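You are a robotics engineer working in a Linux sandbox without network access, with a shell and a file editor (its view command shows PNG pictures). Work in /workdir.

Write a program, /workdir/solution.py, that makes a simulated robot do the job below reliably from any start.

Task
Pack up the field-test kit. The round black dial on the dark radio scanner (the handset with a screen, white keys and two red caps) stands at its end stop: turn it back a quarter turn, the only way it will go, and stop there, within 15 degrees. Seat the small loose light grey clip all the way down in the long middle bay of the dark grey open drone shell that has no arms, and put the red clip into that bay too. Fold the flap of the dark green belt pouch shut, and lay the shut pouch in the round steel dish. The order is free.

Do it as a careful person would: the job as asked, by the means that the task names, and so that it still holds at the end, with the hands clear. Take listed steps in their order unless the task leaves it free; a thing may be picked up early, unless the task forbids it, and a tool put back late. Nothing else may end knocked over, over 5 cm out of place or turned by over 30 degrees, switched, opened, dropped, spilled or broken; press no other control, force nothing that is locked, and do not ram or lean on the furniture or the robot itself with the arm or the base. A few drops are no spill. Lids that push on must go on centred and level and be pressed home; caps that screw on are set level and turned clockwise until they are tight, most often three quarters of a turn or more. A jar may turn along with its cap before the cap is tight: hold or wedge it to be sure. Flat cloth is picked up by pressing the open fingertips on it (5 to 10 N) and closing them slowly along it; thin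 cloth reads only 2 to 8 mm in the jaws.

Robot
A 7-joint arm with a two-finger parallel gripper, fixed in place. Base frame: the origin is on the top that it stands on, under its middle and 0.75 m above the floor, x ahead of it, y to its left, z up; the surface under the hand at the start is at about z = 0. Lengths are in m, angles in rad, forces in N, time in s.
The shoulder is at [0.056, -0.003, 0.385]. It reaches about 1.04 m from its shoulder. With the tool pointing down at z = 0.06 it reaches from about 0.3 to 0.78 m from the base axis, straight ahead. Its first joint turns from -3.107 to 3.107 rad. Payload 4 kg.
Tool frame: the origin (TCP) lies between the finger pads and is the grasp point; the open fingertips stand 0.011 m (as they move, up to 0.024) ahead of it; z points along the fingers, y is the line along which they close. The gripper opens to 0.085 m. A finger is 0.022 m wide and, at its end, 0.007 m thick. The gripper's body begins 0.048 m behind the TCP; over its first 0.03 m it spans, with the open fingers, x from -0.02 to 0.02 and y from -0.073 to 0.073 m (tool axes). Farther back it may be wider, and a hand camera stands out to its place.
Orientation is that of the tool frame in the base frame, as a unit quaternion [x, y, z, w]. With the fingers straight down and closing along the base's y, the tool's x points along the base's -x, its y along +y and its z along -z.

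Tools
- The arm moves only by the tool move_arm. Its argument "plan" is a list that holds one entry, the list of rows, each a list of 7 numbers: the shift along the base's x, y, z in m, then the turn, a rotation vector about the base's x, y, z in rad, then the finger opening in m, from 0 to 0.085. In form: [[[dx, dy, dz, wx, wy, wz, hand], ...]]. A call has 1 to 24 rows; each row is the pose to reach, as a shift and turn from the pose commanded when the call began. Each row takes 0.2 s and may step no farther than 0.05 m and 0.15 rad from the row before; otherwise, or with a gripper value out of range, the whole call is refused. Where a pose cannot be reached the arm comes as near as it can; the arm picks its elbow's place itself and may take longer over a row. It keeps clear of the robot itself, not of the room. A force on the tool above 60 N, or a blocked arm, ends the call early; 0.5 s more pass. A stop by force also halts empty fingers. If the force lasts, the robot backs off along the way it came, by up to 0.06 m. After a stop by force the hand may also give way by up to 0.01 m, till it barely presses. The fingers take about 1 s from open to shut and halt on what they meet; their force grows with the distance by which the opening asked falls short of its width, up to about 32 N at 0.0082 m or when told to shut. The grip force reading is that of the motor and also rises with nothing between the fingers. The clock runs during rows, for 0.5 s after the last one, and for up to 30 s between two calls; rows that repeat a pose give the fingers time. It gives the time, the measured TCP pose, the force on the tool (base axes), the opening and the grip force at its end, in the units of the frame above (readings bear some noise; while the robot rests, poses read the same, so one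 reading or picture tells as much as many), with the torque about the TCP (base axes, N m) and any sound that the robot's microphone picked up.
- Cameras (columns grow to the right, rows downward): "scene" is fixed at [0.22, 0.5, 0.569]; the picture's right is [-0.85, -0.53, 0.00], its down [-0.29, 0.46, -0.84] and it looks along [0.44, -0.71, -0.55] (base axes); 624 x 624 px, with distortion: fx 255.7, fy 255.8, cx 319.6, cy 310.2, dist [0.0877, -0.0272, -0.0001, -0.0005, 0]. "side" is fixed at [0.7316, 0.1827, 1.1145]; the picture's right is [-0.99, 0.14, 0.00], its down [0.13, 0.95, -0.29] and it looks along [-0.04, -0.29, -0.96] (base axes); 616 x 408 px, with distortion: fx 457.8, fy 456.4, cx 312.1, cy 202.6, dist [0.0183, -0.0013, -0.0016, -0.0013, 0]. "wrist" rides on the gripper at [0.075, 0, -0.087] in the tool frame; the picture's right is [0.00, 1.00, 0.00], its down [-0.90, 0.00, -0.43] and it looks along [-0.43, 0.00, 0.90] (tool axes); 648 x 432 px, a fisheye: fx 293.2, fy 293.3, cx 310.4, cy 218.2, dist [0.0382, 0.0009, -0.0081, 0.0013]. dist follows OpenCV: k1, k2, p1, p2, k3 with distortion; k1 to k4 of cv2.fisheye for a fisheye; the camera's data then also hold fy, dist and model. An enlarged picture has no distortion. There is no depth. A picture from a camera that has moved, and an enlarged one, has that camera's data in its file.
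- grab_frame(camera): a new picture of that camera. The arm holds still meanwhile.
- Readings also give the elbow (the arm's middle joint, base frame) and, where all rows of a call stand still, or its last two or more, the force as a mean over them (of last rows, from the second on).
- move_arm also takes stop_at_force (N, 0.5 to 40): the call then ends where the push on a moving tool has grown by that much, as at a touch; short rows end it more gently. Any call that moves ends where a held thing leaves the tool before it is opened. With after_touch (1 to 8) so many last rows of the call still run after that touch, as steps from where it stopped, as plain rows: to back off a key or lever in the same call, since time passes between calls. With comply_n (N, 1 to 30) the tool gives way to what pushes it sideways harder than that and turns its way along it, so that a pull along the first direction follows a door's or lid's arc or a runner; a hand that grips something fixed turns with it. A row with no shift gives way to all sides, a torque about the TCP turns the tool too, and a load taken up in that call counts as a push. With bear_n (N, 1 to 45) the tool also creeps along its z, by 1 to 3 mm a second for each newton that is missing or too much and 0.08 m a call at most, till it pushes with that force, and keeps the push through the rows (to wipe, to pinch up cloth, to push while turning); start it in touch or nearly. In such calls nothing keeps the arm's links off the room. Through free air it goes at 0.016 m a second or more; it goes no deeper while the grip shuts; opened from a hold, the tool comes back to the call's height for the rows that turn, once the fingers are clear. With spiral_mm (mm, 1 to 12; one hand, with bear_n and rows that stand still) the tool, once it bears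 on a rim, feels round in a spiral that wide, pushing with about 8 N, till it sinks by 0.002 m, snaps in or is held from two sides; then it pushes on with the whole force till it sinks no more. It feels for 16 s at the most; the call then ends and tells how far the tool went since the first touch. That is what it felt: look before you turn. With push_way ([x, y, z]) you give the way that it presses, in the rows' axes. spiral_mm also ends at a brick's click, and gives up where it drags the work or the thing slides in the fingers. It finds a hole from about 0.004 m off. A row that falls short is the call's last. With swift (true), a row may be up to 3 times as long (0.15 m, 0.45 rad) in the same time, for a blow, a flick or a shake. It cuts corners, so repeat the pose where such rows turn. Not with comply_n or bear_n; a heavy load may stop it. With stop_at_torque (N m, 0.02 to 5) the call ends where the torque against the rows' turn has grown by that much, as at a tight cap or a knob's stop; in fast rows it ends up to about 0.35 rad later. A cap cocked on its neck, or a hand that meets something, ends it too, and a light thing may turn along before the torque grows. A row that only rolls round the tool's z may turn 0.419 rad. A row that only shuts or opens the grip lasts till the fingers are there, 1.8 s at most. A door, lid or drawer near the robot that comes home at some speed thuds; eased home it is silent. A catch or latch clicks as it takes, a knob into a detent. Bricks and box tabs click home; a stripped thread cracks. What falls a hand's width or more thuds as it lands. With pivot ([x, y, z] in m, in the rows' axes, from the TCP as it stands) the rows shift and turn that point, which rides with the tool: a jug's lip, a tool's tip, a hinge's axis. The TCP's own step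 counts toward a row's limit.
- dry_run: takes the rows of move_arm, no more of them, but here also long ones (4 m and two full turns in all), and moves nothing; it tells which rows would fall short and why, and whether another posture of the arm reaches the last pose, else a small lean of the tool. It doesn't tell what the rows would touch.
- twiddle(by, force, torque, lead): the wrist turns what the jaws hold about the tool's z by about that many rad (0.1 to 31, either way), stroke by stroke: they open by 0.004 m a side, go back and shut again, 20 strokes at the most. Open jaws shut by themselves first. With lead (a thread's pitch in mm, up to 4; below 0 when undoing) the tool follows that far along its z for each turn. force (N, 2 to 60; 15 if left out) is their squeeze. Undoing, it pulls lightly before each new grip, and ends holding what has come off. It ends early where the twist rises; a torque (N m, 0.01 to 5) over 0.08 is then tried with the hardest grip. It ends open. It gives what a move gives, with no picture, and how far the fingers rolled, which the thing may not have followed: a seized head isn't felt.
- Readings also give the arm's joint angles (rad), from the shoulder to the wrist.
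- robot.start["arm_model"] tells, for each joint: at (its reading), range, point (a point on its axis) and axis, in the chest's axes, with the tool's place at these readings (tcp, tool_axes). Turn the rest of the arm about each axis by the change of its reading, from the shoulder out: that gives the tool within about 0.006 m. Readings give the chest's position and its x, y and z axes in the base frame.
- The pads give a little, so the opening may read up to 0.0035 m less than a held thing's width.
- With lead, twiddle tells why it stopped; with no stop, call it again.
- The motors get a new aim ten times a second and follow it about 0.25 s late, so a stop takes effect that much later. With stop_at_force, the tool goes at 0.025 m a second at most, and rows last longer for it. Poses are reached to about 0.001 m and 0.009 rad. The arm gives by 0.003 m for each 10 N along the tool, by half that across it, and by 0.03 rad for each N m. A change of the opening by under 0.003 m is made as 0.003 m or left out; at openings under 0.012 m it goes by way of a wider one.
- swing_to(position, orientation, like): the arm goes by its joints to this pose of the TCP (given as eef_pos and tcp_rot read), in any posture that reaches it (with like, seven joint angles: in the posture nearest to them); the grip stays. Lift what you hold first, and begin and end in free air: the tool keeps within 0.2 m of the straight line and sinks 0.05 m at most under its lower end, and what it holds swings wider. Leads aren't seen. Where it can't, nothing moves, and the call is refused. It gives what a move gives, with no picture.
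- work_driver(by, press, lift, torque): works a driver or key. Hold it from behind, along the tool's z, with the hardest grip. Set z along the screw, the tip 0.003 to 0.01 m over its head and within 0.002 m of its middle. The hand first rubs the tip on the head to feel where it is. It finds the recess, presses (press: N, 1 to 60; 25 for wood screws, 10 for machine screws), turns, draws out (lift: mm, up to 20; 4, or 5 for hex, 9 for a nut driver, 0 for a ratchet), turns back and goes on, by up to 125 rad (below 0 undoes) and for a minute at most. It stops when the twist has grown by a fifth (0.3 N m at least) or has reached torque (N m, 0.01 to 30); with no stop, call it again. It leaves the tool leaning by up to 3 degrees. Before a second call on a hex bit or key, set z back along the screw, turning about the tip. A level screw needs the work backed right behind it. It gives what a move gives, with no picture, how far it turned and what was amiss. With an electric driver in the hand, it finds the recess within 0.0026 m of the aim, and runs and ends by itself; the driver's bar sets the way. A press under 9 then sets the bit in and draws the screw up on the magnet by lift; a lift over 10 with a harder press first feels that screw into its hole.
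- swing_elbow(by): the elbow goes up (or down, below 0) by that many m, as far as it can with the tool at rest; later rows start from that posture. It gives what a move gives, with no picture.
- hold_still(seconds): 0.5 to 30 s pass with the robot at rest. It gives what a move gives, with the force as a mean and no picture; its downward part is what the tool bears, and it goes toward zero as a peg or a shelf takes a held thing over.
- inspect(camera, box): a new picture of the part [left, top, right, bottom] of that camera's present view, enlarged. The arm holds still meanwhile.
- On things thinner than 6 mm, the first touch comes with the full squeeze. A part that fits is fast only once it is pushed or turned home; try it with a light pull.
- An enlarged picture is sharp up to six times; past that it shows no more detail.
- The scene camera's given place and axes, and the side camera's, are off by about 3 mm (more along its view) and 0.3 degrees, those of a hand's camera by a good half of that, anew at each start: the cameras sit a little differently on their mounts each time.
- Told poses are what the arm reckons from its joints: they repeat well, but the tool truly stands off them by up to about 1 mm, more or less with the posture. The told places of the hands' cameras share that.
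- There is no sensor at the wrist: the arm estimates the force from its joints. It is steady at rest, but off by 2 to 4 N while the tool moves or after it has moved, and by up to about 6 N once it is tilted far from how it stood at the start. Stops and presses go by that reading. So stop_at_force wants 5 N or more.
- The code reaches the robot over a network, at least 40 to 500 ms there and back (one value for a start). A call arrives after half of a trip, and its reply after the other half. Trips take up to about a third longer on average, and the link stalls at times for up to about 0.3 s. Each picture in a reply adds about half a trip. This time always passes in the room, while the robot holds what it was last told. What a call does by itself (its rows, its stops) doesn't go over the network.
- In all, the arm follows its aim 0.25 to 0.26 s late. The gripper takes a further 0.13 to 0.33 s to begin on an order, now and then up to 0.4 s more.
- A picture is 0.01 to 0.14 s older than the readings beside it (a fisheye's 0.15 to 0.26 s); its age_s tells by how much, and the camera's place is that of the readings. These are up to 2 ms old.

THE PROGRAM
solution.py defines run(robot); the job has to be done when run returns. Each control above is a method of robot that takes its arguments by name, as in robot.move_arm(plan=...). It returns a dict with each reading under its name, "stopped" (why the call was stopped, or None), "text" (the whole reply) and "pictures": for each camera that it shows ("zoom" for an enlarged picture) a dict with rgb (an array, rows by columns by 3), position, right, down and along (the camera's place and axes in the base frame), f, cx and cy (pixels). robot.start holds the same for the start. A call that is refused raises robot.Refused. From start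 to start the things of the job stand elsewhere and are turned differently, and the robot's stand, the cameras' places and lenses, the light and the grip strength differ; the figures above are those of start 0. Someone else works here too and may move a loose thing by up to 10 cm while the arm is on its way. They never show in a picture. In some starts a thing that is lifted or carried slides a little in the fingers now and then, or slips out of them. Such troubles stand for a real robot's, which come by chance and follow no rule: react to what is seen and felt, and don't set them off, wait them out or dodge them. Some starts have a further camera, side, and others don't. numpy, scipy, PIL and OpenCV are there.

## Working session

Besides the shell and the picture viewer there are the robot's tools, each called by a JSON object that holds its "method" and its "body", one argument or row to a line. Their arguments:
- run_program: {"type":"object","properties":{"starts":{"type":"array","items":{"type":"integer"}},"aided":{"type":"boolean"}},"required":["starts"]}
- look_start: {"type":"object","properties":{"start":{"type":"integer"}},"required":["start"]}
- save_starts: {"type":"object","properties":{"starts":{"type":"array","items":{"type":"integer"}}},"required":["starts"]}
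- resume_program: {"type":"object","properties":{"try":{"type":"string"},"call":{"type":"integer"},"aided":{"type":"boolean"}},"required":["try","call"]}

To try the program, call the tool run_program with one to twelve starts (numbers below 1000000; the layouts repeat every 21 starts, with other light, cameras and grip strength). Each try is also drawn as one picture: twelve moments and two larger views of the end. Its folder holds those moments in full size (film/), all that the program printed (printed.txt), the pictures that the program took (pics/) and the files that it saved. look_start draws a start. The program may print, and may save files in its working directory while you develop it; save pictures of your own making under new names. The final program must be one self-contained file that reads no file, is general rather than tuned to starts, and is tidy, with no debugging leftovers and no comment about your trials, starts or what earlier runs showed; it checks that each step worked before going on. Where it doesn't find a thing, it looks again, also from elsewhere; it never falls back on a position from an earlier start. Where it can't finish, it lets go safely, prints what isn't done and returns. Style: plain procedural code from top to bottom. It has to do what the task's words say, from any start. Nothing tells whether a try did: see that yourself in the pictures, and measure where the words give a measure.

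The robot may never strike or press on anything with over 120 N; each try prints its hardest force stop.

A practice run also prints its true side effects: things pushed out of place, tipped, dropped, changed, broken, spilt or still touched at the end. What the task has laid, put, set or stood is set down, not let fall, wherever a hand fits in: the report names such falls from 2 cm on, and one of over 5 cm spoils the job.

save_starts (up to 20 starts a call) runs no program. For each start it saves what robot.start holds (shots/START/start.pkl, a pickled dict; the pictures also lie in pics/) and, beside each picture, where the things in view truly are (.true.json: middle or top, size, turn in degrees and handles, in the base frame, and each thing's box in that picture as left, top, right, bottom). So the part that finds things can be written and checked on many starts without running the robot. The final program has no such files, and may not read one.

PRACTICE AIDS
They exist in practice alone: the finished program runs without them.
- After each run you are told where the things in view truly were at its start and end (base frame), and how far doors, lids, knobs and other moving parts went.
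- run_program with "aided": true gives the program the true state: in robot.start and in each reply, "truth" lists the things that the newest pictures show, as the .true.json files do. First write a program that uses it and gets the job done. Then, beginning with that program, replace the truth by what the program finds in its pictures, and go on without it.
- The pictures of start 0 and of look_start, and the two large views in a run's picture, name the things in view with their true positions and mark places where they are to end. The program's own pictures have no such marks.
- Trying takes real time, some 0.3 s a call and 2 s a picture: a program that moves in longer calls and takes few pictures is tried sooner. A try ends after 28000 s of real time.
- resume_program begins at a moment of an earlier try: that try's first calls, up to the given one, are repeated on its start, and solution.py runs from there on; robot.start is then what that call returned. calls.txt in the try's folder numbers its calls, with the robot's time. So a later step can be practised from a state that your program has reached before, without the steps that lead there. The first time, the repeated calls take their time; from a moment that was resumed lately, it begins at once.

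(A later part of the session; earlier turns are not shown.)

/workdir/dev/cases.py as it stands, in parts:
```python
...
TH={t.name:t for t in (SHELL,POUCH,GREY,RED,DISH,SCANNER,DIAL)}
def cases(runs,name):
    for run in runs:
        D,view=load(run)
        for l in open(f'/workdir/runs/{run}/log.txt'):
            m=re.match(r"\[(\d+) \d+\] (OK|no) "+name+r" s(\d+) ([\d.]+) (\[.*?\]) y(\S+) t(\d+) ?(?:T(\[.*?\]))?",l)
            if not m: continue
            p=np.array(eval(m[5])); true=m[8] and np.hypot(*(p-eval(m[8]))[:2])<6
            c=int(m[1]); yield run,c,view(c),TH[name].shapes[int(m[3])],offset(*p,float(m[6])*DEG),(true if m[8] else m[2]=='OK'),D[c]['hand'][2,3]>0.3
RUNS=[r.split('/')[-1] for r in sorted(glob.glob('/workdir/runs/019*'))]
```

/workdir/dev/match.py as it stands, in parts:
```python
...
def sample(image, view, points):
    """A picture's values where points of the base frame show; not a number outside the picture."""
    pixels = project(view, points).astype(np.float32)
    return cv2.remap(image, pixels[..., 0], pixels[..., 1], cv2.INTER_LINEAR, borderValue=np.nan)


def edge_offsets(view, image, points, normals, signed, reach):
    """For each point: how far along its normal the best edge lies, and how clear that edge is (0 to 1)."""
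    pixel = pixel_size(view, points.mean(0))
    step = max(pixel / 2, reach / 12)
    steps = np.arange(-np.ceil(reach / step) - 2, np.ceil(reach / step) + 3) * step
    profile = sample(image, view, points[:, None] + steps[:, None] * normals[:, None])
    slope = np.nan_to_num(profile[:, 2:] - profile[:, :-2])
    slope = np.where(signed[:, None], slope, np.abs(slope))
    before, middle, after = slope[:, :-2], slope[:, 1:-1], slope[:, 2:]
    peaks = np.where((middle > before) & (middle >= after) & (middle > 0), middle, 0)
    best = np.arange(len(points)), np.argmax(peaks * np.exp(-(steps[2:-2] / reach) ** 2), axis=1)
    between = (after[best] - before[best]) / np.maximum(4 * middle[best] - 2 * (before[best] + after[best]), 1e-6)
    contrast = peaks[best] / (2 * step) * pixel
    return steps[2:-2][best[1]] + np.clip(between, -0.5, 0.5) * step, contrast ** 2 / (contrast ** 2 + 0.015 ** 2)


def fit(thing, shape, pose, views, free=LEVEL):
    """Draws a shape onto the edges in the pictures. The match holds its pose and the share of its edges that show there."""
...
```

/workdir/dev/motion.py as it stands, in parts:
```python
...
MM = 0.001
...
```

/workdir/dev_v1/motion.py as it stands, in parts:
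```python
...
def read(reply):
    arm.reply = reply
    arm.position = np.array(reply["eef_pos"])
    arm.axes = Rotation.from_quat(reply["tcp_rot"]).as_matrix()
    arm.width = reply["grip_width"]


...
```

```bash
cd /workdir; cat dev/task.py; cat dev/debug.py
```

```text
# ---------------------------------------------------------------- finding the things

def middle_of(thing, pose):
    return placed(pose, [0, 0, thing.shape.top / 2])


def level(thing):
    """A thing's pose, but for any tilt."""
    return raised(frame(middle_of(thing, thing.pose), yaw_of(thing.pose)), -thing.shape.top / 2)


def on_desk(pose, height=0.0):
    return frame([*pose[:2, 3], height], yaw_of(pose))


def picture_of(thing, pose, radius=0.0):
    arm.view = picture(placed(pose, [0, 0, thing.shape.points[:, 2].mean()]), thing.size + 2 * max(0, radius - 0.015))
    return arm.view


def ranked(matches):
    return sorted(matches, key=lambda match: -match.share)


def search(thing, shapes, views, ground, radius, swing=np.pi):
    """The ways in which these shapes fit the pictures near a pose, the best first."""
    return ranked(fit(thing, shape, pose, views) for shape in shapes
                  for pose in candidates(thing, shape, views[:1], ground, radius, swing))


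def accept(thing, match, strictness=1.0):
    if match.share >= thing.least * strictness:
        thing.shape, thing.pose = match.shape, match.pose
    return match.share >= thing.least * strictness


def spot(thing, radius=0.008, swing=0.2):
    """Looks from where the hand is, which may hide a part of the thing, whether it is still in its place."""
    view = picture_of(thing, thing.pose, radius)
    return accept(thing, search(thing, [thing.shape], [view], thing.pose, radius, swing)[0], 0.7)


def look_over(pose, aside=0.0, height=TRAVEL):
    """Brings the camera over a pose; far out, the hand leans to get there."""
    distance = min(np.linalg.norm(pose[:2, 3] - SHOULDER[:2]) - 0.03, 0.84)
    position = SHOULDER[:2] + turn(bearing(pose)) @ [distance, aside]
    travel(frame([*position, height], bearing(pose), (np.interp(distance, [0.58, 0.84], [0, 35 * DEG]), 0)))


def examine(thing, shape, pose):
    """Looks closely at a place. A thing that may have fallen is seen from two sides, to tell its height and tilt."""
    views = []
    for aside in (0.04, -0.04) if thing.carried else (0.0,):
        look_over(pose, aside)
        views.append(picture_of(thing, pose))
    matches = [search(thing, [shape], [view], on_desk(pose, pose[2, 3]), 0.015)[0] for view in views]
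    if apart(matches[0].pose, matches[-1].pose) < 2 * MM and accept(thing, ranked(matches)[0]):
        return True
    return thing.carried and accept(thing, ranked(
        fit(thing, guess.shape, guess.pose, views, ANYHOW) for height in HEIGHTS
        for guess in search(thing, thing.shapes, views[:1], on_desk(pose, height), 0.025)[:3])[0])


def look_about(thing, aside):
    """Looks from higher up at what lies round a thing's last place, and then closely at the likeliest spots."""
    look_over(thing.pose, aside, 0.22)
    view = picture_of(thing, on_desk(thing.pose), 0.12)
    guesses = ranked(guess for height in (HEIGHTS if thing.carried else [0.0])
                     for guess in search(thing, thing.shapes, [view], on_desk(thing.pose, height), 0.12))
    for _ in range(3):
        if not guesses or guesses[0].share < 0.6 * thing.least:
            break
        if examine(thing, guesses[0].shape, guesses[0].pose):
            return True
        guesses = [guess for guess in guesses if apart(on_desk(guess.pose), on_desk(guesses[0].pose)) > 0.02]
    return False


def survey(things):
    """Searches the desk from high up, turning to new parts of it until all these things are found."""
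    first = -10 * DEG if SHELL.pose is None else bearing(SHELL.pose)
    for direction in (first, -55 * DEG, -30 * DEG, 15 * DEG):
        stand = frame([*SHOULDER[:2], 0], direction)
        travel(stand @ offset(400, 0, 480, 0, (33 * DEG, 0)))
        tiles = [enlarge([left, top, left + 160, top + 160]) for top in (0, 140) for left in (90, 235, 380)]
        things = [thing for thing in things if not any(
            accept(thing, search(thing, [shape], [picture_of(thing, guess)], guess, 0.008)[0])
            for shape in (thing.shapes[:1] if thing.pose is None else thing.shapes)
            for guess in candidates(thing, shape, tiles, stand @ offset(720, 0, 0), 0.42))]
        if not things:
            break
    return not things


def find(thing):
    """Looks for a thing where it was last seen, then round about, then all over the desk."""
    if thing.pose is not None and (examine(thing, thing.shape, thing.pose) or any(
            look_about(thing, aside) for aside in (0.0, 0.08))):
        return True
    return survey([thing]) and examine(thing, thing.shape, thing.pose)


def measure_camera_mount():
    """Seen from three sides the shell has to stand at one place: that tells how far the camera is off."""
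    for _ in range(3):
        if not find(SHELL):
            return
        views = []
        for side in (0, -100 * DEG, 100 * DEG):
            travel(frame([*SHELL.pose[:2, 3], TRAVEL], bearing(SHELL.pose) + side))
            views.append(picture_of(SHELL, SHELL.pose))
        match = fit(SHELL, SHELL.shape, SHELL.pose, views, LEVEL + MOUNT)
        if accept(SHELL, match, 1.5):
            arm.mount_error = arm.mount_error + match.mount
            return


# ---------------------------------------------------------------- taking and laying down
# A grip is the hand's pose in the frame of the thing that it takes.

def room(thing, grip, opening):
    """How near (mm) the open fingers come to the other things, in a grip on this one."""
    fingers = placed(level(thing) @ grip @ np.linalg.inv(tips_at(np.eye(4), opening)), MM * np.array(
        [(x, side * (opening / 2 + y), z) for x in (-PAD_WIDTH / 2, 0, PAD_WIDTH / 2) for side in (-1, 1)
         for y in (0, FINGER_THICKNESS) for z in range(0, 41, 8)]))
    return min([-cv2.pointPolygonTest(cv2.convexHull(np.float32(other.shape.outline)), (x, y), True)
                for other in (SHELL, POUCH, GREY, RED) if other is not thing and other.pose is not None
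                for x, y, z in placed(np.linalg.inv(other.pose), fingers) / MM if z < other.shape.top / MM + 2], default=99)


def come_down(thing, grip, opening):
    """Brings the hand over a thing, looks again, and lowers it to the grip. Tells whether it got there."""
    travel(raised(level(thing) @ grip, 0.055))
    if not spot(thing):
        return False
    set_fingers(opening)
    return move(raised(level(thing) @ grip, 0.028)) and feel_to(level(thing) @ grip) < 3 * MM


def withdraw():
    """Takes the open fingers straight up and clear, and opens them wide."""
    if arm.aim[2, 3] < TRAVEL - 0.04:
        move(raised(arm.aim, 0.036), 0.006)
    rise()
    set_fingers(WIDE)


def holding():
    return arm.opening == 0 and arm.width > 0.75 * arm.held


def carry(thing, goal, step=0.015):
    """Moves with a thing in the hand, and tells whether it is still there. If not, it lies about under the hand."""
    if holding():
        move(goal, step)
        thing.pose = on_desk(arm.hand @ np.linalg.inv(arm.grip))
    return holding()


def pick_up(thing, grip, opening, lift):
    if not come_down(thing, grip, opening):
        return False
    if thing.back is None or thing.pose[2, 3] < 8 * MM:
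        thing.back = arm.aim
    arm.grip, arm.lift, arm.held = grip, lift, set_fingers(0)
    if abs(arm.held - thing.shape.width) > max(2.5, 0.18 * thing.shape.width):
        set_fingers(opening)
    return carry(thing, raised(arm.aim, lift), 0.01)


def slide_of(thing):
    """How far a held thing has slid along the pads. In the hand's shadow only its edges across them can be trusted."""
    pose = arm.hand @ np.linalg.inv(arm.grip)
    points = thing.shape.points * [1, 1, 1, 1, 0]
    facing = np.cos(points[:, 3]) * np.sign(arm.grip[0, 0])
    edges = shape([*points[abs(facing) > 0.5], *points[facing < -0.7] * [1, 1, 0, 1, 0]])
    view = picture_of(thing, pose)
    match = max((fit(thing, edges, pose @ offset(x, 0, 0), [view], SLIDE) for x in range(-8, 9, 4)),
                key=lambda match: match.share - 10 * apart(match.pose, pose))
    return np.linalg.inv(pose) @ match.pose if match.share > 0.2 else np.eye(4)


def lay_down(thing, holder, seat, height, slack, opening):
    """Lowers the held thing over its seat in a holder, to a height or to a touch within slack (mm) of that.
    If it won't go in, it is put back on the desk."""
    for _ in range(3):
        before = holder.pose
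        if not carry(thing, raised(before @ seat @ arm.grip, arm.lift)) or not (spot(holder) or spot(holder, 0.12, np.pi)):
            break
        if apart(before, holder.pose) < 4 * MM:
            hand = holder.pose @ seat @ np.linalg.inv(slide_of(thing)) @ arm.grip
            if carry(thing, raised(hand, arm.lift - 3 * MM)) and feel_to(raised(hand, height * MM), 5, 0.003) < slack * MM:
                thing.pose = on_desk(holder.pose @ seat, (DISH_FLOOR if holder is DISH else BAY_FLOOR) * MM)
                set_fingers(opening)
                return
    if carry(thing, raised(thing.back, arm.lift)):
        feel_to(raised(thing.back, -0.008), 7, 0.003)
        set_fingers(opening)


# ---------------------------------------------------------------- the pouch

def flap_is_shut():
    """In the newest picture: the shut flap hides the end of the lettering and leaves its beginning."""
    image = tone(arm.view, POUCH.colour, 0.7)
    patch = np.dstack(np.broadcast_arrays(np.linspace(0, 8, 30), np.linspace(-13.5, -9, 12)[:, None], 31))
    beginning, end = (np.nanstd(sample(image, arm.view, placed(POUCH.pose, (patch + [x, 0, 0]) * MM))) for x in (-19, 0))
    return end < 0.4 * beginning


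def fold_flap():
    """Pushes the flap round its hinge with the shut fingers, and presses it home."""
    def pusher(angle, clearance=0):
        x, z = turn(angle) @ [36 + clearance, 42.5] + HINGE
        return tips_at(offset(x + PAD_WIDTH / 2, 0, z, yaw), 0)

    yaw = np.pi if twist(POUCH.pose) > 45 * DEG else 0.0
    if come_down(POUCH, pusher(0, 9), 0):
        follow([level(POUCH) @ pusher(angle) for angle in np.arange(0, 91, 5) * DEG])
        feel_to(raised(arm.aim, -0.008), 6, 0.002)


def pouch_grip(seat, yaw, along):
    """The fingers take the pouch's sides so far (mm) past its middle. They lean along it, enough to reach the dish."""
    for lean in np.arange(50, 59) * DEG:
        grip = tips_at(offset(POUCH_MIDDLE, 0, 0, yaw) @ offset(along, 0, 18, 0, (lean, 0)), POUCH.shape.width)
        if np.linalg.norm(wrist_of(raised(DISH.pose @ seat @ grip, DISH_FLOOR * MM))) < 0.725:
            break
    return grip


def pouch_in_dish():
    return DISH.pose is not None and np.linalg.norm(middle_of(POUCH, POUCH.pose) - placed(DISH.pose, [0, 0, 0.03])) < 0.025


def stow_pouch(insist):
    for attempt in range(7):
        if not (find(DISH) and find(POUCH)):
            break
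        if not flap_is_shut():
            fold_flap()
        elif pouch_in_dish():
            return True
        else:
            yaw = 0.0 if np.cos(yaw_of(POUCH.pose) - bearing(POUCH.pose) + 20 * DEG) > 0 else np.pi
            seat = offset(0, 0, 0, bearing(DISH.pose) - yaw_of(DISH.pose) + yaw) @ offset(-POUCH_MIDDLE, 0, 0)
            grip = max((pouch_grip(seat, yaw, along) for along in (8, 2, 14, 20)),
                       key=lambda grip: min(room(POUCH, grip, 58), 4))
            if room(POUCH, grip, 58) < 2 and not insist:
                break
            if pick_up(POUCH, grip, 58, 0.062):
                lay_down(POUCH, DISH, seat, DISH_FLOOR - 4, 20, 56)
        withdraw()
    return False


# ---------------------------------------------------------------- the clips

def in_shell(points):
    return placed(np.linalg.inv(SHELL.pose), points) / MM


def in_bay(clip):
    x, y, z = in_shell(middle_of(clip, clip.pose))
    return abs(x - 3) < 42 and abs(y) < 13 and z < (18 if clip is GREY else 24)


def grey_seat():
    """The clip is set down tipped away from the bay's end wall: so the fingers fit in and leave room for the red one."""
    return offset(40.3 - GREY.shape.width, -0.5, 0, 0, (27 * DEG, 0)) @ offset(GREY.shape.width / 2, 0, 0, np.pi / 2)


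def red_seat():
    """Midway between the block that stands in the bay and the grey clip."""
    end = BAY_END - 15
    if GREY.pose is not None and in_bay(GREY):
        end = in_shell(placed(GREY.pose, [(x * MM, y * MM, 0) for x, y in GREY.shape.outline]))[:, 0].min()
    return offset(max((BLOCK_FACE + end) / 2, 0), -0.5, 0)


def clip_grip(clip, seat):
    """Of the two ways round, the one that the wrist can take, that shows the clip to the camera, and that twists least."""
    def drawbacks(grip):
        most = max(twist(clip.pose @ grip), twist(seat @ grip))
        return most > 165 * DEG, np.linalg.inv(grip)[0, 3] < -5 * MM, most

    return min((tips_at(offset(*clip.shape.grip, yaw), clip.shape.width) for yaw in (0, np.pi)), key=drawbacks)


def stow_clip(clip, insist):
    for attempt in range(5):
        if not (find(SHELL) and find(clip)):
            break
        if in_bay(clip):
            return True
        seat, width = grey_seat() if clip is GREY else red_seat(), clip.shape.width
        grip = clip_grip(clip, SHELL.pose @ seat)
        opening = max((width + 23, width + 14, width + 9), key=lambda opening: min(room(clip, grip, opening), 4))
        if room(clip, grip, opening) < 1 and not insist:
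            break
        if pick_up(clip, grip, opening if clip is RED else width + 9, 0.046):
            if clip is GREY:
                lay_down(GREY, SHELL, seat, BAY_FLOOR - 3, 8, width + 3.3)
            else:
                lay_down(RED, SHELL, seat, RIM + (-2.5 if width < 12 else 1.5) - clip.shape.grip[2], 3, width + 4.5)
        withdraw()
    return False


# ---------------------------------------------------------------- the dial

def dial_hand(direction, lean):
    """The hand's pose with the pads on the dial's sides, their lowest corner just over the scanner's top."""
    crossing = frame([*DIAL.pose[:2, 3], (29.5 + 5 * np.sin(lean)) * MM], direction, (lean, 0))
    return tips_at(crossing @ offset(PAD_WIDTH / 2 - 5, 0, 0), DIAL.shape.width)


def stroke_dial(angle):
    """Turns the dial anticlockwise by an angle, swinging the hand round its axis with the least lean that reaches."""
    first = bearing(DIAL.pose) - angle / 2
    for lean in np.arange(10, 61, 2) * DEG:
        if np.linalg.norm(wrist_of(dial_hand(bearing(DIAL.pose) + STROKE / 2, lean))) < 0.70:
            break
    if come_down(DIAL, np.linalg.inv(DIAL.pose) @ dial_hand(first, lean), 32):
        if abs(set_fingers(16) - DIAL.shape.width) < 3:
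            follow([dial_hand(first + angle * k / 16, lean) for k in [*range(1, 17), 16]])
        set_fingers(32)


def turn_dial():
    for attempt in range(7):
        if not find(SCANNER):
            break
        DIAL.pose = SCANNER.pose @ offset(*DIAL_AXIS, 0)
        if accept(DIAL, search(DIAL, DIAL.shapes, [picture_of(DIAL, DIAL.pose)], DIAL.pose, 0.006)[0]):
            setting = yaw_of(DIAL.pose) - yaw_of(SCANNER.pose)
            if arm.dial_goal is None:
                arm.dial_goal = setting + np.pi / 2
            left = nearest(arm.dial_goal - setting)
            if abs(left) < 7 * DEG:
                return True
            stroke_dial(np.clip(left, -STROKE, STROKE))
            withdraw()
    return False


# ---------------------------------------------------------------- the job

def run(robot):
    arm.robot, arm.opening, arm.mount_error, arm.dial_goal = robot, WIDE, np.zeros(3), None
    arrived(robot.start, hand_in(robot.start))
    survey([SHELL, POUCH, GREY, RED, SCANNER, DISH])
    measure_camera_mount()
    done = {}
    for insist in (False, True):
        done["the shut pouch in the dish"] = stow_pouch(insist)
        done["the grey clip in the bay"] = grey = stow_clip(GREY, insist)
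        done["the red clip in the bay"] = (grey or insist) and stow_clip(RED, insist)
        done["the dial's quarter turn"] = turn_dial()
    rise(0.2)
    print("All done." if all(done.values()) else "Not done: " + ", ".join(step for step in done if not done[step]))


import time as _t, pickle as _pk
_log=open('log.txt','w'); _T={}; _n=[0]; _R={'clock':0}; _D=[]
def _p(*a): print(f"[{_n[0]} {_R['clock']:.0f}]",*a,file=_log,flush=True)
def _r(a,k=1): return '['+','.join(str(x) for x in np.round(np.array(a,float)*k,1).tolist())+']'
_names={'drone shell':'spare shell bay','grey clip':'grey printed clip','red clip':'red printed clip','pouch':'nylon belt pouch','scanner':'radio scanner','dial':'scanner tuning dial','dish':'steel parts dish'}
def _wrap(name,after):
    f=globals()[name]
    def g(*a,**k):
        r=f(*a,**k); after(r,*a,**k); return r
    globals()[name]=g
def _sh(p): return f"{_r(p[:3,3],1e3)} y{np.degrees(nearest(yaw_of(p))):.0f} t{np.degrees(np.linalg.norm(lean_of(p))):.0f}"
def _ix(thing,s): return [x is s for x in thing.shapes].index(True)
def _tr(thing):
    t=_T.get(_names.get(thing.name))
    return f"T{_r(t.get('centre',t.get('top')),1e3)} y{t.get('yaw','')} t{t.get('tilt','')} {t.get('now','')}" if t else ''
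_wrap('accept',lambda r,thing,m,k=1.0:_p('OK' if r else 'no',thing.name,f"s{_ix(thing,m.shape)} {m.share:.2f}",_sh(m.pose),_tr(thing),_r(m.mount,1e3) if m.mount.any() else ''))
def _st(): return f"{_r(arm.hand[:3,3],1e3)} J{_r(_R['joint angles'])} w{arm.width:.1f}"
_wrap('follow',lambda r,poses,**k:_p(' mv',int(r),_st(),'e',_r((arm.hand-poses[-1])[:3,3],1e3),'F',_r(_R['contact_force']),(_R['stopped'] or '')[:60].replace('stopped in row','r').replace('the force on the tool changed by as much','TOUCH')))
_wrap('set_fingers',lambda r,w:_p(' fingers',round(w,1),round(r,1),_R['gripper_force'],_r(_R['contact_force'])))
_wrap('flap_is_shut',lambda r,*a:_p('flap shut',r,_T.get('pouch flap',{}).get('now')))
_wrap('in_bay',lambda r,c:_p('in_bay',c.name,r,_r(in_shell(middle_of(c,c.pose)))))
_wrap('pouch_in_dish',lambda r:_p('in_dish',r,_r(middle_of(POUCH,POUCH.pose)-DISH.pose[:3,3],1e3)))
_wrap('pick_up',lambda r,t,g,o,l:_p('pick',t.name,r,'grip',_sh(g),'open',o))
_come=come_down
def come_down(t,g,o):
    _p('come',t.name,'room',round(room(t,g,o),1)); return _come(t,g,o)
def _slide(r,thing):
    t=_T.get(_names[thing.name]); pose=arm.hand@np.linalg.inv(arm.grip)
    _p('slide',thing.name,_r(r[0,3:]*np.sign(arm.grip[0,0]),1e3),'true',t and _r((np.array(t['centre'])-middle_of(thing,pose))@arm.hand[:3,:3],1e3),_tr(thing),'nominal',_sh(pose))
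_wrap('slide_of',_slide)
def _pic(r,*a):
    _D.append(dict(call=_n[0],hand=arm.hand,mount=arm.mount_error,grip=getattr(arm,'grip',None),width=arm.width,truth=dict(_T),poses={t.name:(t.pose,_ix(t,t.shape)) for t in (SHELL,POUCH,GREY,RED,DISH,SCANNER,DIAL)}))
    _pk.dump(_D,open('views.pkl','wb'))
_wrap('enlarge',_pic)
_run=run
def run(robot):
    class W:
        Refused=robot.Refused; start=robot.start
        def __getattr__(s,n):
            def f(**k):
                try: r=getattr(robot,n)(**k)
                except robot.Refused as e: _p('REFUSED',n,e); raise
                _n[0]+=1
                if 'clock' in r: _R.update({k:r[k] for k in r if k!='pictures'})
                for t in r.get('truth',[]): _T[t['name']]=t
                if n=='swing_to': _p(' swing',_r(r['eef_pos'],1e3),_r(r['joint angles']),r['stopped'] or '')
                if 'heard' in r.get('text',''): _p('TEXT',[l for l in r['text'].split('\n') if 'heard' in l])
                return r
            return f
    _run(W())
```

```bash
cd /workdir; cat dev/lib.py dev/cases.py dev/sm.sh dev/lg.sh dev/pc.py; ls runs | tail -30; ls runs/019_start13 | head
```

```text
import sys; sys.path.insert(0,'/workdir/dev')
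for _f in ('motion','shapes','match'): exec(compile(open(f'/workdir/dev/{_f}.py').read(),_f,'exec'))
import time,glob,json,re,pickle
np.set_printoptions(precision=2,suppress=True,linewidth=200)
def zooms(run):
    ins=[int(l.split()[0]) for l in open(f'/workdir/runs/{run}/calls.txt') if 'inspect' in l]
    return dict(zip(ins,sorted(glob.glob(f'/workdir/runs/{run}/pics/*_zoom.png'))))
def view_of(run,call,mount=(0,0,0)):
    f=zooms(run)[call]; v=json.load(open(f[:-3]+'json')); v={k:(np.array(x) if isinstance(x,list) else x) for k,x in v.items()}
    v['rgb']=cv2.imread(f)[:,:,::-1].copy(); v['hand']=np.eye(3); v['position']=v['position']+np.array(mount)*MM; return v
def tilt(pose): return np.linalg.norm(lean_of(pose))
def show(pose): return f"{np.round(pose[:3,3]*1e3,1).tolist()} y{np.degrees(nearest(yaw_of(pose))):.0f} t{np.degrees(tilt(pose)):.0f}"
def overlay(view,shape,pose,size=500,gamma=1.0):
    im=(255*(view['rgb'][:,:,::-1]/255.)**gamma).astype(np.uint8); s=size/max(im.shape[:2]); im=cv2.resize(im,None,fx=s,fy=s,interpolation=cv2.INTER_AREA)
    for x,y in project(view,placed(pose,shape.points[:,:3]))*s: cv2.circle(im,(int(x*16),int(y*16)),24,(0,255,0),-1,cv2.LINE_AA,4)
    return im
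def tile(ims,n):
    H=max(i.shape[0] for i in ims); W=max(i.shape[1] for i in ims); M=np.zeros(((len(ims)+n-1)//n*H,n*W,3),np.uint8)
    for k,i in enumerate(ims): M[(k//n)*H:(k//n)*H+i.shape[0],(k%n)*W:(k%n)*W+i.shape[1]]=i
    return M
def load(run):
    D={d['call']:d for d in pickle.load(open(f'/workdir/runs/{run}/views.pkl','rb'))}
    def view(call):
        v=view_of(run,call); v['hand']=D[call]['hand'][:3,:3]; v['position']=v['position']+v['hand']@D[call]['mount']; return v
    return D,view
exec(open('/workdir/dev/lib.py').read())
TH={t.name:t for t in (SHELL,POUCH,GREY,RED,DISH,SCANNER,DIAL)}
def cases(runs,name):
    for run in runs:
        D,view=load(run)
        for l in open(f'/workdir/runs/{run}/log.txt'):
            m=re.match(r"\[(\d+) \d+\] (OK|no) "+name+r" s(\d+) ([\d.]+) (\[.*?\]) y(\S+) t(\d+) ?(?:T(\[.*?\]))?",l)
            if not m: continue
            p=np.array(eval(m[5])); true=m[8] and np.hypot(*(p-eval(m[8]))[:2])<6
            c=int(m[1]); yield run,c,view(c),TH[name].shapes[int(m[3])],offset(*p,float(m[6])*DEG),(true if m[8] else m[2]=='OK'),D[c]['hand'][2,3]>0.3
RUNS=[r.split('/')[-1] for r in sorted(glob.glob('/workdir/runs/019*'))]
#!/bin/sh
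# key lines of run logs
for r in "$@"; do echo "== $r"; grep -h "slide\|in_bay.*True\|in_dish True\|\] no \|TOUCH\|left the\|REFUSED\|pick.*False\| mv 0\|thud\| t[1-9][0-9]* T" /workdir/runs/$r/log.txt | grep -v "w0.0 e.*TOUCH" | sed 's/ nominal.*//; s/ J\[[^]]*\]//' | cut -c1-130; done
#!/bin/sh
# usage: lg.sh run from to
awk -v a=$2 -v b=$3 '{n=substr($1,2)+0; if(n>=a&&n<=b) print}' /workdir/runs/$1/log.txt | sed 's/ elb\[[^]]*\]//; s/stopped in row \([0-9]*\): the force on the tool changed by as much.*/TOUCH r\1/; s/, /,/g' | cut -c1-${4:-170}
# usage: pc.py run ncols size callno... -> /tmp/a.png with the zoom picture taken in these calls (n-th zoom mapping through calls.txt)
import sys,glob,subprocess,re
run,n,sz=sys.argv[1:4]
calls=[l for l in open(f'/workdir/runs/{run}/calls.txt') if re.match(r'\s*\d+',l)]
ins=[int(re.match(r'\s*(\d+)',l).group(1)) for l in calls if 'inspect' in l]
fs=sorted(glob.glob(f'/workdir/runs/{run}/pics/*_zoom.png'))
m=dict(zip(ins,fs))
subprocess.run(['python3','/workdir/dev/tile.py','/tmp/a.png',n,sz]+[m[int(c)] for c in sys.argv[4:]])
011_start3
011_start6
011_start7
011_start9
012_start0
013_start1
013_start10
013_start2
013_start3
013_start4
013_start5
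013_start6
013_start7
013_start8
013_start9
014_start7
015_start3
016_start5
017_start10
017_start16
017_start3
017_start5
018_start10
019_start11
019_start13
019_start15
019_start20
019_start7
019_start8
019_start9
calls.txt
film
film.png
log.txt
pics
printed.txt
solution.py
views.pkl
```

```bash
cd /workdir; cat > /tmp/t1.py <<'E'
exec(open('/workdir/dev/cases.py').read())
import collections
def run_all(name,label):
    T=TH[name]; res=collections.defaultdict(list)
    for run,c,v,s,p,true,far in CS[name]:
        m=fit(T,s if name!='red clip' else T.shapes[0],p,[v])
        res[('far' if far else 'near')+('T' if true else 'F')].append(m.share)
    print(label,name,{k:(len(x),np.round(np.percentile(x,[0,10,50,90,100]),2).tolist()) for k,x in sorted(res.items())})
CS={n:list(cases(RUNS,n)) for n in ('dish',)}
run_all('dish','base')
src=open('/workdir/dev/match.py').read()
def variant(k,c0):
    s=src.replace("contrast ** 2 / (contrast ** 2 + 0.015 ** 2)",f"contrast ** 2 / (contrast ** 2 + max({c0},{k}*np.median(np.abs(slope))/(2*step)*pixel) ** 2)")
    exec(s,globals())
for k in (1,1.5,2):
    variant(k,0.015); run_all('dish',f'k{k}')
E
time python3 /tmp/t1.py
```

```text
base dish {'farF': (4, [0.28, 0.28, 0.33, 0.46, 0.5]), 'farT': (6, [0.52, 0.59, 0.79, 0.83, 0.84]), 'nearF': (40, [0.0, 0.0, 0.0, 0.58, 0.61]), 'nearT': (30, [0.48, 0.54, 0.78, 0.86, 0.89])}
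k1 dish {'farF': (4, [0.28, 0.28, 0.33, 0.45, 0.49]), 'farT': (6, [0.41, 0.48, 0.67, 0.71, 0.73]), 'nearF': (40, [0.0, 0.0, 0.0, 0.5, 0.51]), 'nearT': (30, [0.48, 0.52, 0.64, 0.72, 0.77])}
k1.5 dish {'farF': (4, [0.26, 0.26, 0.28, 0.36, 0.39]), 'farT': (6, [0.41, 0.44, 0.6, 0.63, 0.66]), 'nearF': (40, [0.0, 0.0, 0.0, 0.4, 0.41]), 'nearT': (30, [0.44, 0.47, 0.54, 0.61, 0.69])}
k2 dish {'farF': (4, [0.2, 0.2, 0.22, 0.29, 0.32]), 'farT': (6, [0.38, 0.39, 0.52, 0.56, 0.59]), 'nearF': (40, [0.0, 0.0, 0.0, 0.32, 0.34]), 'nearT': (30, [0.4, 0.41, 0.45, 0.52, 0.6])}
real	0m7.472s
user	0m7.420s
sys	0m0.199s
```

```bash
cd /workdir; cat > /tmp/t1.py <<'E'
exec(open('/workdir/dev/cases.py').read())
import collections
def run_all(name,label):
    T=TH[name]; res=collections.defaultdict(list)
    for run,c,v,s,p,true,far in CS[name]:
        m=fit(T,s if name!='red clip' else T.shapes[0],p,[v])
        res[('far' if far else 'near')+('T' if true else 'F')].append(m.share)
    print(label,name,{k:(len(x),np.round(np.percentile(x,[0,10,50,90,100]),2).tolist()) for k,x in sorted(res.items())})
CS={n:list(cases(RUNS,n)) for n in ('dish','drone shell','pouch','scanner')}
src=open('/workdir/dev/match.py').read()
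def variant(L,k=0):
    s=src.replace("profile = sample(image, view, points[:, None] + steps[:, None] * normals[:, None])",
      f"profile = np.mean([sample(image, view, (points + along * np.cross(normals,[0,0,1]))[:, None] + steps[:, None] * normals[:, None]) for along in np.linspace(-1,1,7)*{L}*MM],0)")
    s=s.replace("contrast ** 2 / (contrast ** 2 + 0.015 ** 2)",f"contrast ** 2 / (contrast ** 2 + max(0.015,{k}*np.median(np.abs(slope))/(2*step)*pixel) ** 2)")
    exec(s,globals())
for L in (0,1,2,3,4):
    variant(L); run_all('dish',f'L{L}')
for n in ('drone shell','pouch','scanner'):
  for L in (0,1,2):
    variant(L); run_all(n,f'L{L}')
E
time python3 /tmp/t1.py
```

```text
L0 dish {'farF': (4, [0.28, 0.29, 0.33, 0.45, 0.49]), 'farT': (6, [0.52, 0.59, 0.79, 0.83, 0.84]), 'nearF': (40, [0.0, 0.0, 0.0, 0.58, 0.61]), 'nearT': (30, [0.48, 0.54, 0.78, 0.86, 0.89])}
L1 dish {'farF': (4, [0.23, 0.24, 0.31, 0.42, 0.44]), 'farT': (6, [0.52, 0.58, 0.78, 0.82, 0.83]), 'nearF': (40, [0.0, 0.0, 0.0, 0.52, 0.59]), 'nearT': (30, [0.43, 0.47, 0.78, 0.87, 0.88])}
L2 dish {'farF': (4, [0.21, 0.21, 0.29, 0.37, 0.37]), 'farT': (6, [0.55, 0.6, 0.78, 0.83, 0.84]), 'nearF': (40, [0.0, 0.0, 0.0, 0.45, 0.49]), 'nearT': (30, [0.45, 0.47, 0.77, 0.87, 0.89])}
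L3 dish {'farF': (4, [0.17, 0.17, 0.25, 0.33, 0.33]), 'farT': (6, [0.56, 0.61, 0.78, 0.82, 0.83]), 'nearF': (40, [0.0, 0.0, 0.0, 0.41, 0.45]), 'nearT': (30, [0.43, 0.48, 0.78, 0.87, 0.89])}
L4 dish {'farF': (4, [0.14, 0.15, 0.24, 0.3, 0.3]), 'farT': (6, [0.59, 0.63, 0.78, 0.81, 0.82]), 'nearF': (40, [0.0, 0.0, 0.0, 0.39, 0.42]), 'nearT': (30, [0.42, 0.49, 0.79, 0.87, 0.88])}
L0 drone shell {'farF': (6, [0.18, 0.21, 0.25, 0.3, 0.32]), 'farT': (7, [0.91, 0.92, 0.96, 0.97, 0.97]), 'nearT': (68, [0.66, 0.72, 0.98, 0.99, 0.99])}
L1 drone shell {'farF': (6, [0.15, 0.18, 0.22, 0.26, 0.28]), 'farT': (7, [0.91, 0.92, 0.96, 0.97, 0.98]), 'nearT': (68, [0.66, 0.72, 0.99, 0.99, 0.99])}
L2 drone shell {'farF': (6, [0.14, 0.17, 0.21, 0.25, 0.26]), 'farT': (7, [0.93, 0.94, 0.97, 0.98, 0.98]), 'nearT': (68, [0.67, 0.73, 0.99, 0.99, 0.99])}
L0 pouch {'farF': (6, [0.3, 0.31, 0.38, 0.46, 0.46]), 'farT': (7, [0.75, 0.77, 0.92, 0.94, 0.96]), 'nearT': (64, [0.68, 0.74, 0.78, 0.97, 0.99])}
L1 pouch {'farF': (6, [0.28, 0.3, 0.37, 0.4, 0.41]), 'farT': (7, [0.74, 0.76, 0.93, 0.95, 0.95]), 'nearT': (64, [0.68, 0.74, 0.77, 0.97, 0.99])}
L2 pouch {'farF': (6, [0.27, 0.3, 0.37, 0.39, 0.4]), 'farT': (7, [0.73, 0.75, 0.9, 0.94, 0.94]), 'nearT': (64, [0.63, 0.74, 0.77, 0.96, 0.97])}
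L0 scanner {'farF': (6, [0.23, 0.23, 0.25, 0.31, 0.32]), 'farT': (7, [0.78, 0.79, 0.8, 0.81, 0.81]), 'nearT': (28, [0.82, 0.84, 0.86, 0.88, 0.88])}
L1 scanner {'farF': (6, [0.19, 0.2, 0.24, 0.28, 0.29]), 'farT': (7, [0.79, 0.8, 0.81, 0.81, 0.81]), 'nearT': (28, [0.83, 0.83, 0.86, 0.88, 0.88])}
L2 scanner {'farF': (6, [0.16, 0.19, 0.23, 0.27, 0.27]), 'farT': (7, [0.79, 0.79, 0.8, 0.81, 0.81]), 'nearT': (28, [0.8, 0.82, 0.85, 0.86, 0.87])}
real	0m35.118s
user	0m34.584s
sys	0m0.575s
```

```bash
cd /workdir; cat dev/lay.py; python3 dev/lay.py | head -30; python3 - <<'E'
import cv2,numpy as np
a=cv2.imread('start0/pics/000_scene.png'); b=cv2.imread('start0/pics/000_side.png')
M=np.zeros((624,1240,3),np.uint8); M[:624,:624]=a; M[:408,624:1240]=b; cv2.imwrite('/tmp/a.png',M)
E
```

```text
import pickle, json, glob, numpy as np
def things(s):
    T={}
    for f in glob.glob(f'/workdir/shots/{s}/pics/*.true.json'):
        for t in json.load(open(f))['things']: T[t['name']]=t
    return T
def start(s): return pickle.load(open(f'/workdir/shots/{s}/start.pkl','rb'))
def ctr(t): return np.array(t.get('centre',t.get('top')))
if __name__=='__main__':
  for s in list(range(21))+[21,22,34]:
    st=start(s); T=things(s)
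    b=T['spare shell bay']; a=np.radians(b['yaw']); R=np.array([[np.cos(a),np.sin(a)],[-np.sin(a),np.cos(a)]])
    k=T.get('printed socket block')
    def pol(n):
        if n not in T: return '-'
        c=ctr(T[n]); return f"{np.hypot(c[0]-.06,c[1]):.2f}@{np.degrees(np.arctan2(c[1],c[0]-.06)):.0f}"
    print(s,np.round(st['eef_pos'],2),np.round(st['joint angles'],1),'blk',k and np.round(R@(ctr(k)-ctr(b))[:2]*1000),'bay',pol('spare shell bay'),b['yaw'],'dial',pol('scanner tuning dial'),'pouch',pol('nylon belt pouch'),T['nylon belt pouch']['yaw'],'dish',pol('steel parts dish'),'g',pol('grey printed clip'),'r',pol('red printed clip'))
  for n,t in things(0).items(): print(n,ctr(t),t.get('size'),t.get('yaw'))
0 [ 0.28 -0.36  0.29] [-1.   0.4  0.1  1.8 -0.   1.  -2.1] blk None bay 0.59@-6 -131.0 dial 0.82@-17 pouch 0.55@-19 -146.0 dish 0.98@4 g 0.44@-3 r 0.48@-11
1 [ 0.41 -0.31  0.32] [-0.6  0.4  0.2  1.6 -0.1  1.1 -2.3] blk None bay 0.54@-7 -131.0 dial 0.77@-18 pouch 0.51@-20 -146.0 dish 0.97@-5 g 0.42@5 r 0.41@12
2 [ 0.46 -0.31  0.32] [-0.6  0.5  0.2  1.4 -0.1  1.2 -2.4] blk None bay 0.59@-6 -131.0 dial 0.82@-17 pouch 0.55@-19 -146.0 dish 0.95@3 g 0.48@-8 r 0.46@-0
3 [ 0.34 -0.37  0.27] [-0.9  0.5  0.1  1.6 -0.   1.  -2.2] blk None bay 0.59@-6 -131.0 dial 0.82@-17 pouch 0.49@-18 84.0 dish 0.97@-2 g 0.50@13 r 0.47@-2
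4 [0.41 0.28 0.27] [ 0.5  0.5 -0.2  1.7  0.1  0.9  2.4] blk None bay 0.59@-6 -131.0 dial 0.82@-17 pouch 0.55@-19 -146.0 dish 0.95@-10 g 0.50@13 r 0.47@-3
5 [0.46 0.02 0.34] [-0.8  0.6 -1.3  1.7  0.6  1.3  2.5] blk [-23.   4.] bay 0.59@-6 -131.0 dial 0.82@-17 pouch 0.55@-19 -146.0 dish 0.93@-2 g 0.44@3 r 0.47@-11
6 [ 0.27 -0.37  0.28] [-1.   0.4  0.1  1.8 -0.   1.  -2. ] blk None bay 0.64@-6 -131.0 dial 0.87@-16 pouch 0.60@-17 -146.0 dish 0.95@-1 g 0.51@12 r 0.51@-3
7 [0.47 0.27 0.35] [ 0.3  0.5 -0.4  1.4  0.2  1.3  2.4] blk None bay 0.54@-7 -131.0 dial 0.77@-18 pouch 0.44@-21 84.0 dish 0.91@-6 g 0.45@-7 r 0.42@16
8 [0.41 0.09 0.25] [-0.4  0.5 -0.8  2.   0.5  0.9  2.4] blk [-23.   4.] bay 0.59@-6 -131.0 dial 0.82@-17 pouch 0.50@-24 -102.0 dish 0.97@5 g 0.45@5 r 0.44@-2
9 [ 0.49 -0.24  0.34] [-0.2  0.5  0.4  1.4 -0.2  1.2 -2.4] blk None bay 0.59@-6 -131.0 dial 0.82@-17 pouch 0.51@-24 -91.0 dish 0.91@2 g 0.49@-13 r 0.44@1
10 [0.54 0.07 0.28] [-0.4  0.8 -1.   1.5  0.7  1.2  2.4] blk [-23.   4.] bay 0.59@-6 -131.0 dial 0.82@-17 pouch 0.52@-21 1.0 dish 0.91@-2 g 0.46@-15 r 0.46@-3
11 [0.58 0.15 0.25] [-0.1  0.8 -0.7  1.4  0.5  1.1  2.5] blk [-23.   4.] bay 0.54@-7 -131.0 dial 0.77@-18 pouch 0.41@-14 -99.0 dish 0.87@2 g 0.40@17 r 0.40@-1
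12 [0.49 0.08 0.35] [-0.5  0.5 -1.   1.6  0.5  1.3  2.5] blk [-23.   4.] bay 0.59@-6 -131.0 dial 0.82@-17 pouch 0.55@-19 -146.0 dish 0.95@4 g 0.48@3 r 0.49@12
13 [ 0.3  -0.35  0.35] [-0.9  0.3  0.1  1.7 -0.   1.2 -2.1] blk [-24.   4.] bay 0.61@-55 -176.0 dial 0.85@-64 pouch 0.55@-72 -91.0 dish 0.95@-47 g 0.50@-52 r 0.50@-58
14 [0.54 0.06 0.26] [-0.4  0.8 -0.9  1.6  0.7  1.1  2.5] blk [-23.   4.] bay 0.59@-6 -131.0 dial 0.82@-17 pouch 0.55@-19 -146.0 dish 0.94@2 g 0.46@-18 r 0.49@-8
15 [ 0.49 -0.23  0.35] [-0.2  0.5  0.5  1.4 -0.2  1.3 -2.4] blk None bay 0.54@-7 -131.0 dial 0.77@-18 pouch 0.49@-22 -2.0 dish 0.86@-3 g 0.41@-4 r 0.42@-16
16 [ 0.58 -0.14  0.24] [ 0.1  0.8  0.7  1.4 -0.5  1.1 -2.5] blk [-23.   4.] bay 0.59@-6 -131.0 dial 0.82@-17 pouch 0.51@-20 3.0 dish 0.95@4 g 0.44@10 r 0.53@-26
17 [ 0.49 -0.23  0.34] [-0.1  0.5  0.6  1.5 -0.3  1.3 -2.4] blk None bay 0.54@-7 -131.0 dial 0.77@-18 pouch 0.51@-20 -146.0 dish 0.93@-11 g 0.40@11 r 0.43@-10
18 [ 0.51 -0.18  0.27] [ 0.   0.6  0.6  1.6 -0.4  1.1 -2.4] blk None bay 0.54@-7 -131.0 dial 0.77@-18 pouch 0.51@-20 -146.0 dish 0.89@2 g 0.44@6 r 0.41@-1
19 [ 0.32 -0.37  0.26] [-0.9  0.5  0.1  1.7 -0.   0.9 -2.1] blk None bay 0.59@-6 -131.0 dial 0.82@-17 pouch 0.55@-19 -146.0 dish 0.93@3 g 0.44@6 r 0.48@-10
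20 [ 0.31 -0.44  0.3 ] [-1.   0.6  0.1  1.4 -0.   1.1 -2.1] blk [-24.   4.] bay 0.61@-55 -176.0 dial 0.85@-64 pouch 0.56@-71 -127.0 dish 0.96@-58 g 0.48@-48 r 0.51@-59
21 [ 0.26 -0.38  0.32] [-1.   0.4  0.1  1.7 -0.   1.1 -2. ] blk None bay 0.59@-6 -131.0 dial 0.82@-17 pouch 0.55@-19 -146.0 dish 0.98@4 g 0.44@-3 r 0.48@-11
22 [0.38 0.18 0.25] [ 0.1  0.4 -0.6  2.   0.3  0.8  2.4] blk [-23.   4.] bay 0.54@-7 -131.0 dial 0.77@-18 pouch 0.51@-20 -146.0 dish 0.97@-5 g 0.42@5 r 0.41@12
34 [ 0.41 -0.36  0.34] [-0.8  0.5  0.1  1.4 -0.   1.2 -2.3] blk [-24.   4.] bay 0.61@-55 -176.0 dial 0.85@-64 pouch 0.55@-72 -91.0 dish 0.95@-47 g 0.50@-52 r 0.50@-58
scanner tuning dial [ 0.847 -0.235  0.034] None None
grey printed clip [ 0.499 -0.023  0.01 ] [0.027, 0.027, 0.019] -84.0
spare shell bay [ 0.647 -0.063  0.002] [0.096, 0.032] -131.0
red printed clip [ 0.526 -0.094  0.011] [0.03, 0.026, 0.021] 156.0
pouch flap [ 0.522 -0.218  0.019] None None
nylon belt pouch [ 0.585 -0.176  0.016] [0.099, 0.048, 0.033] -146.0
```

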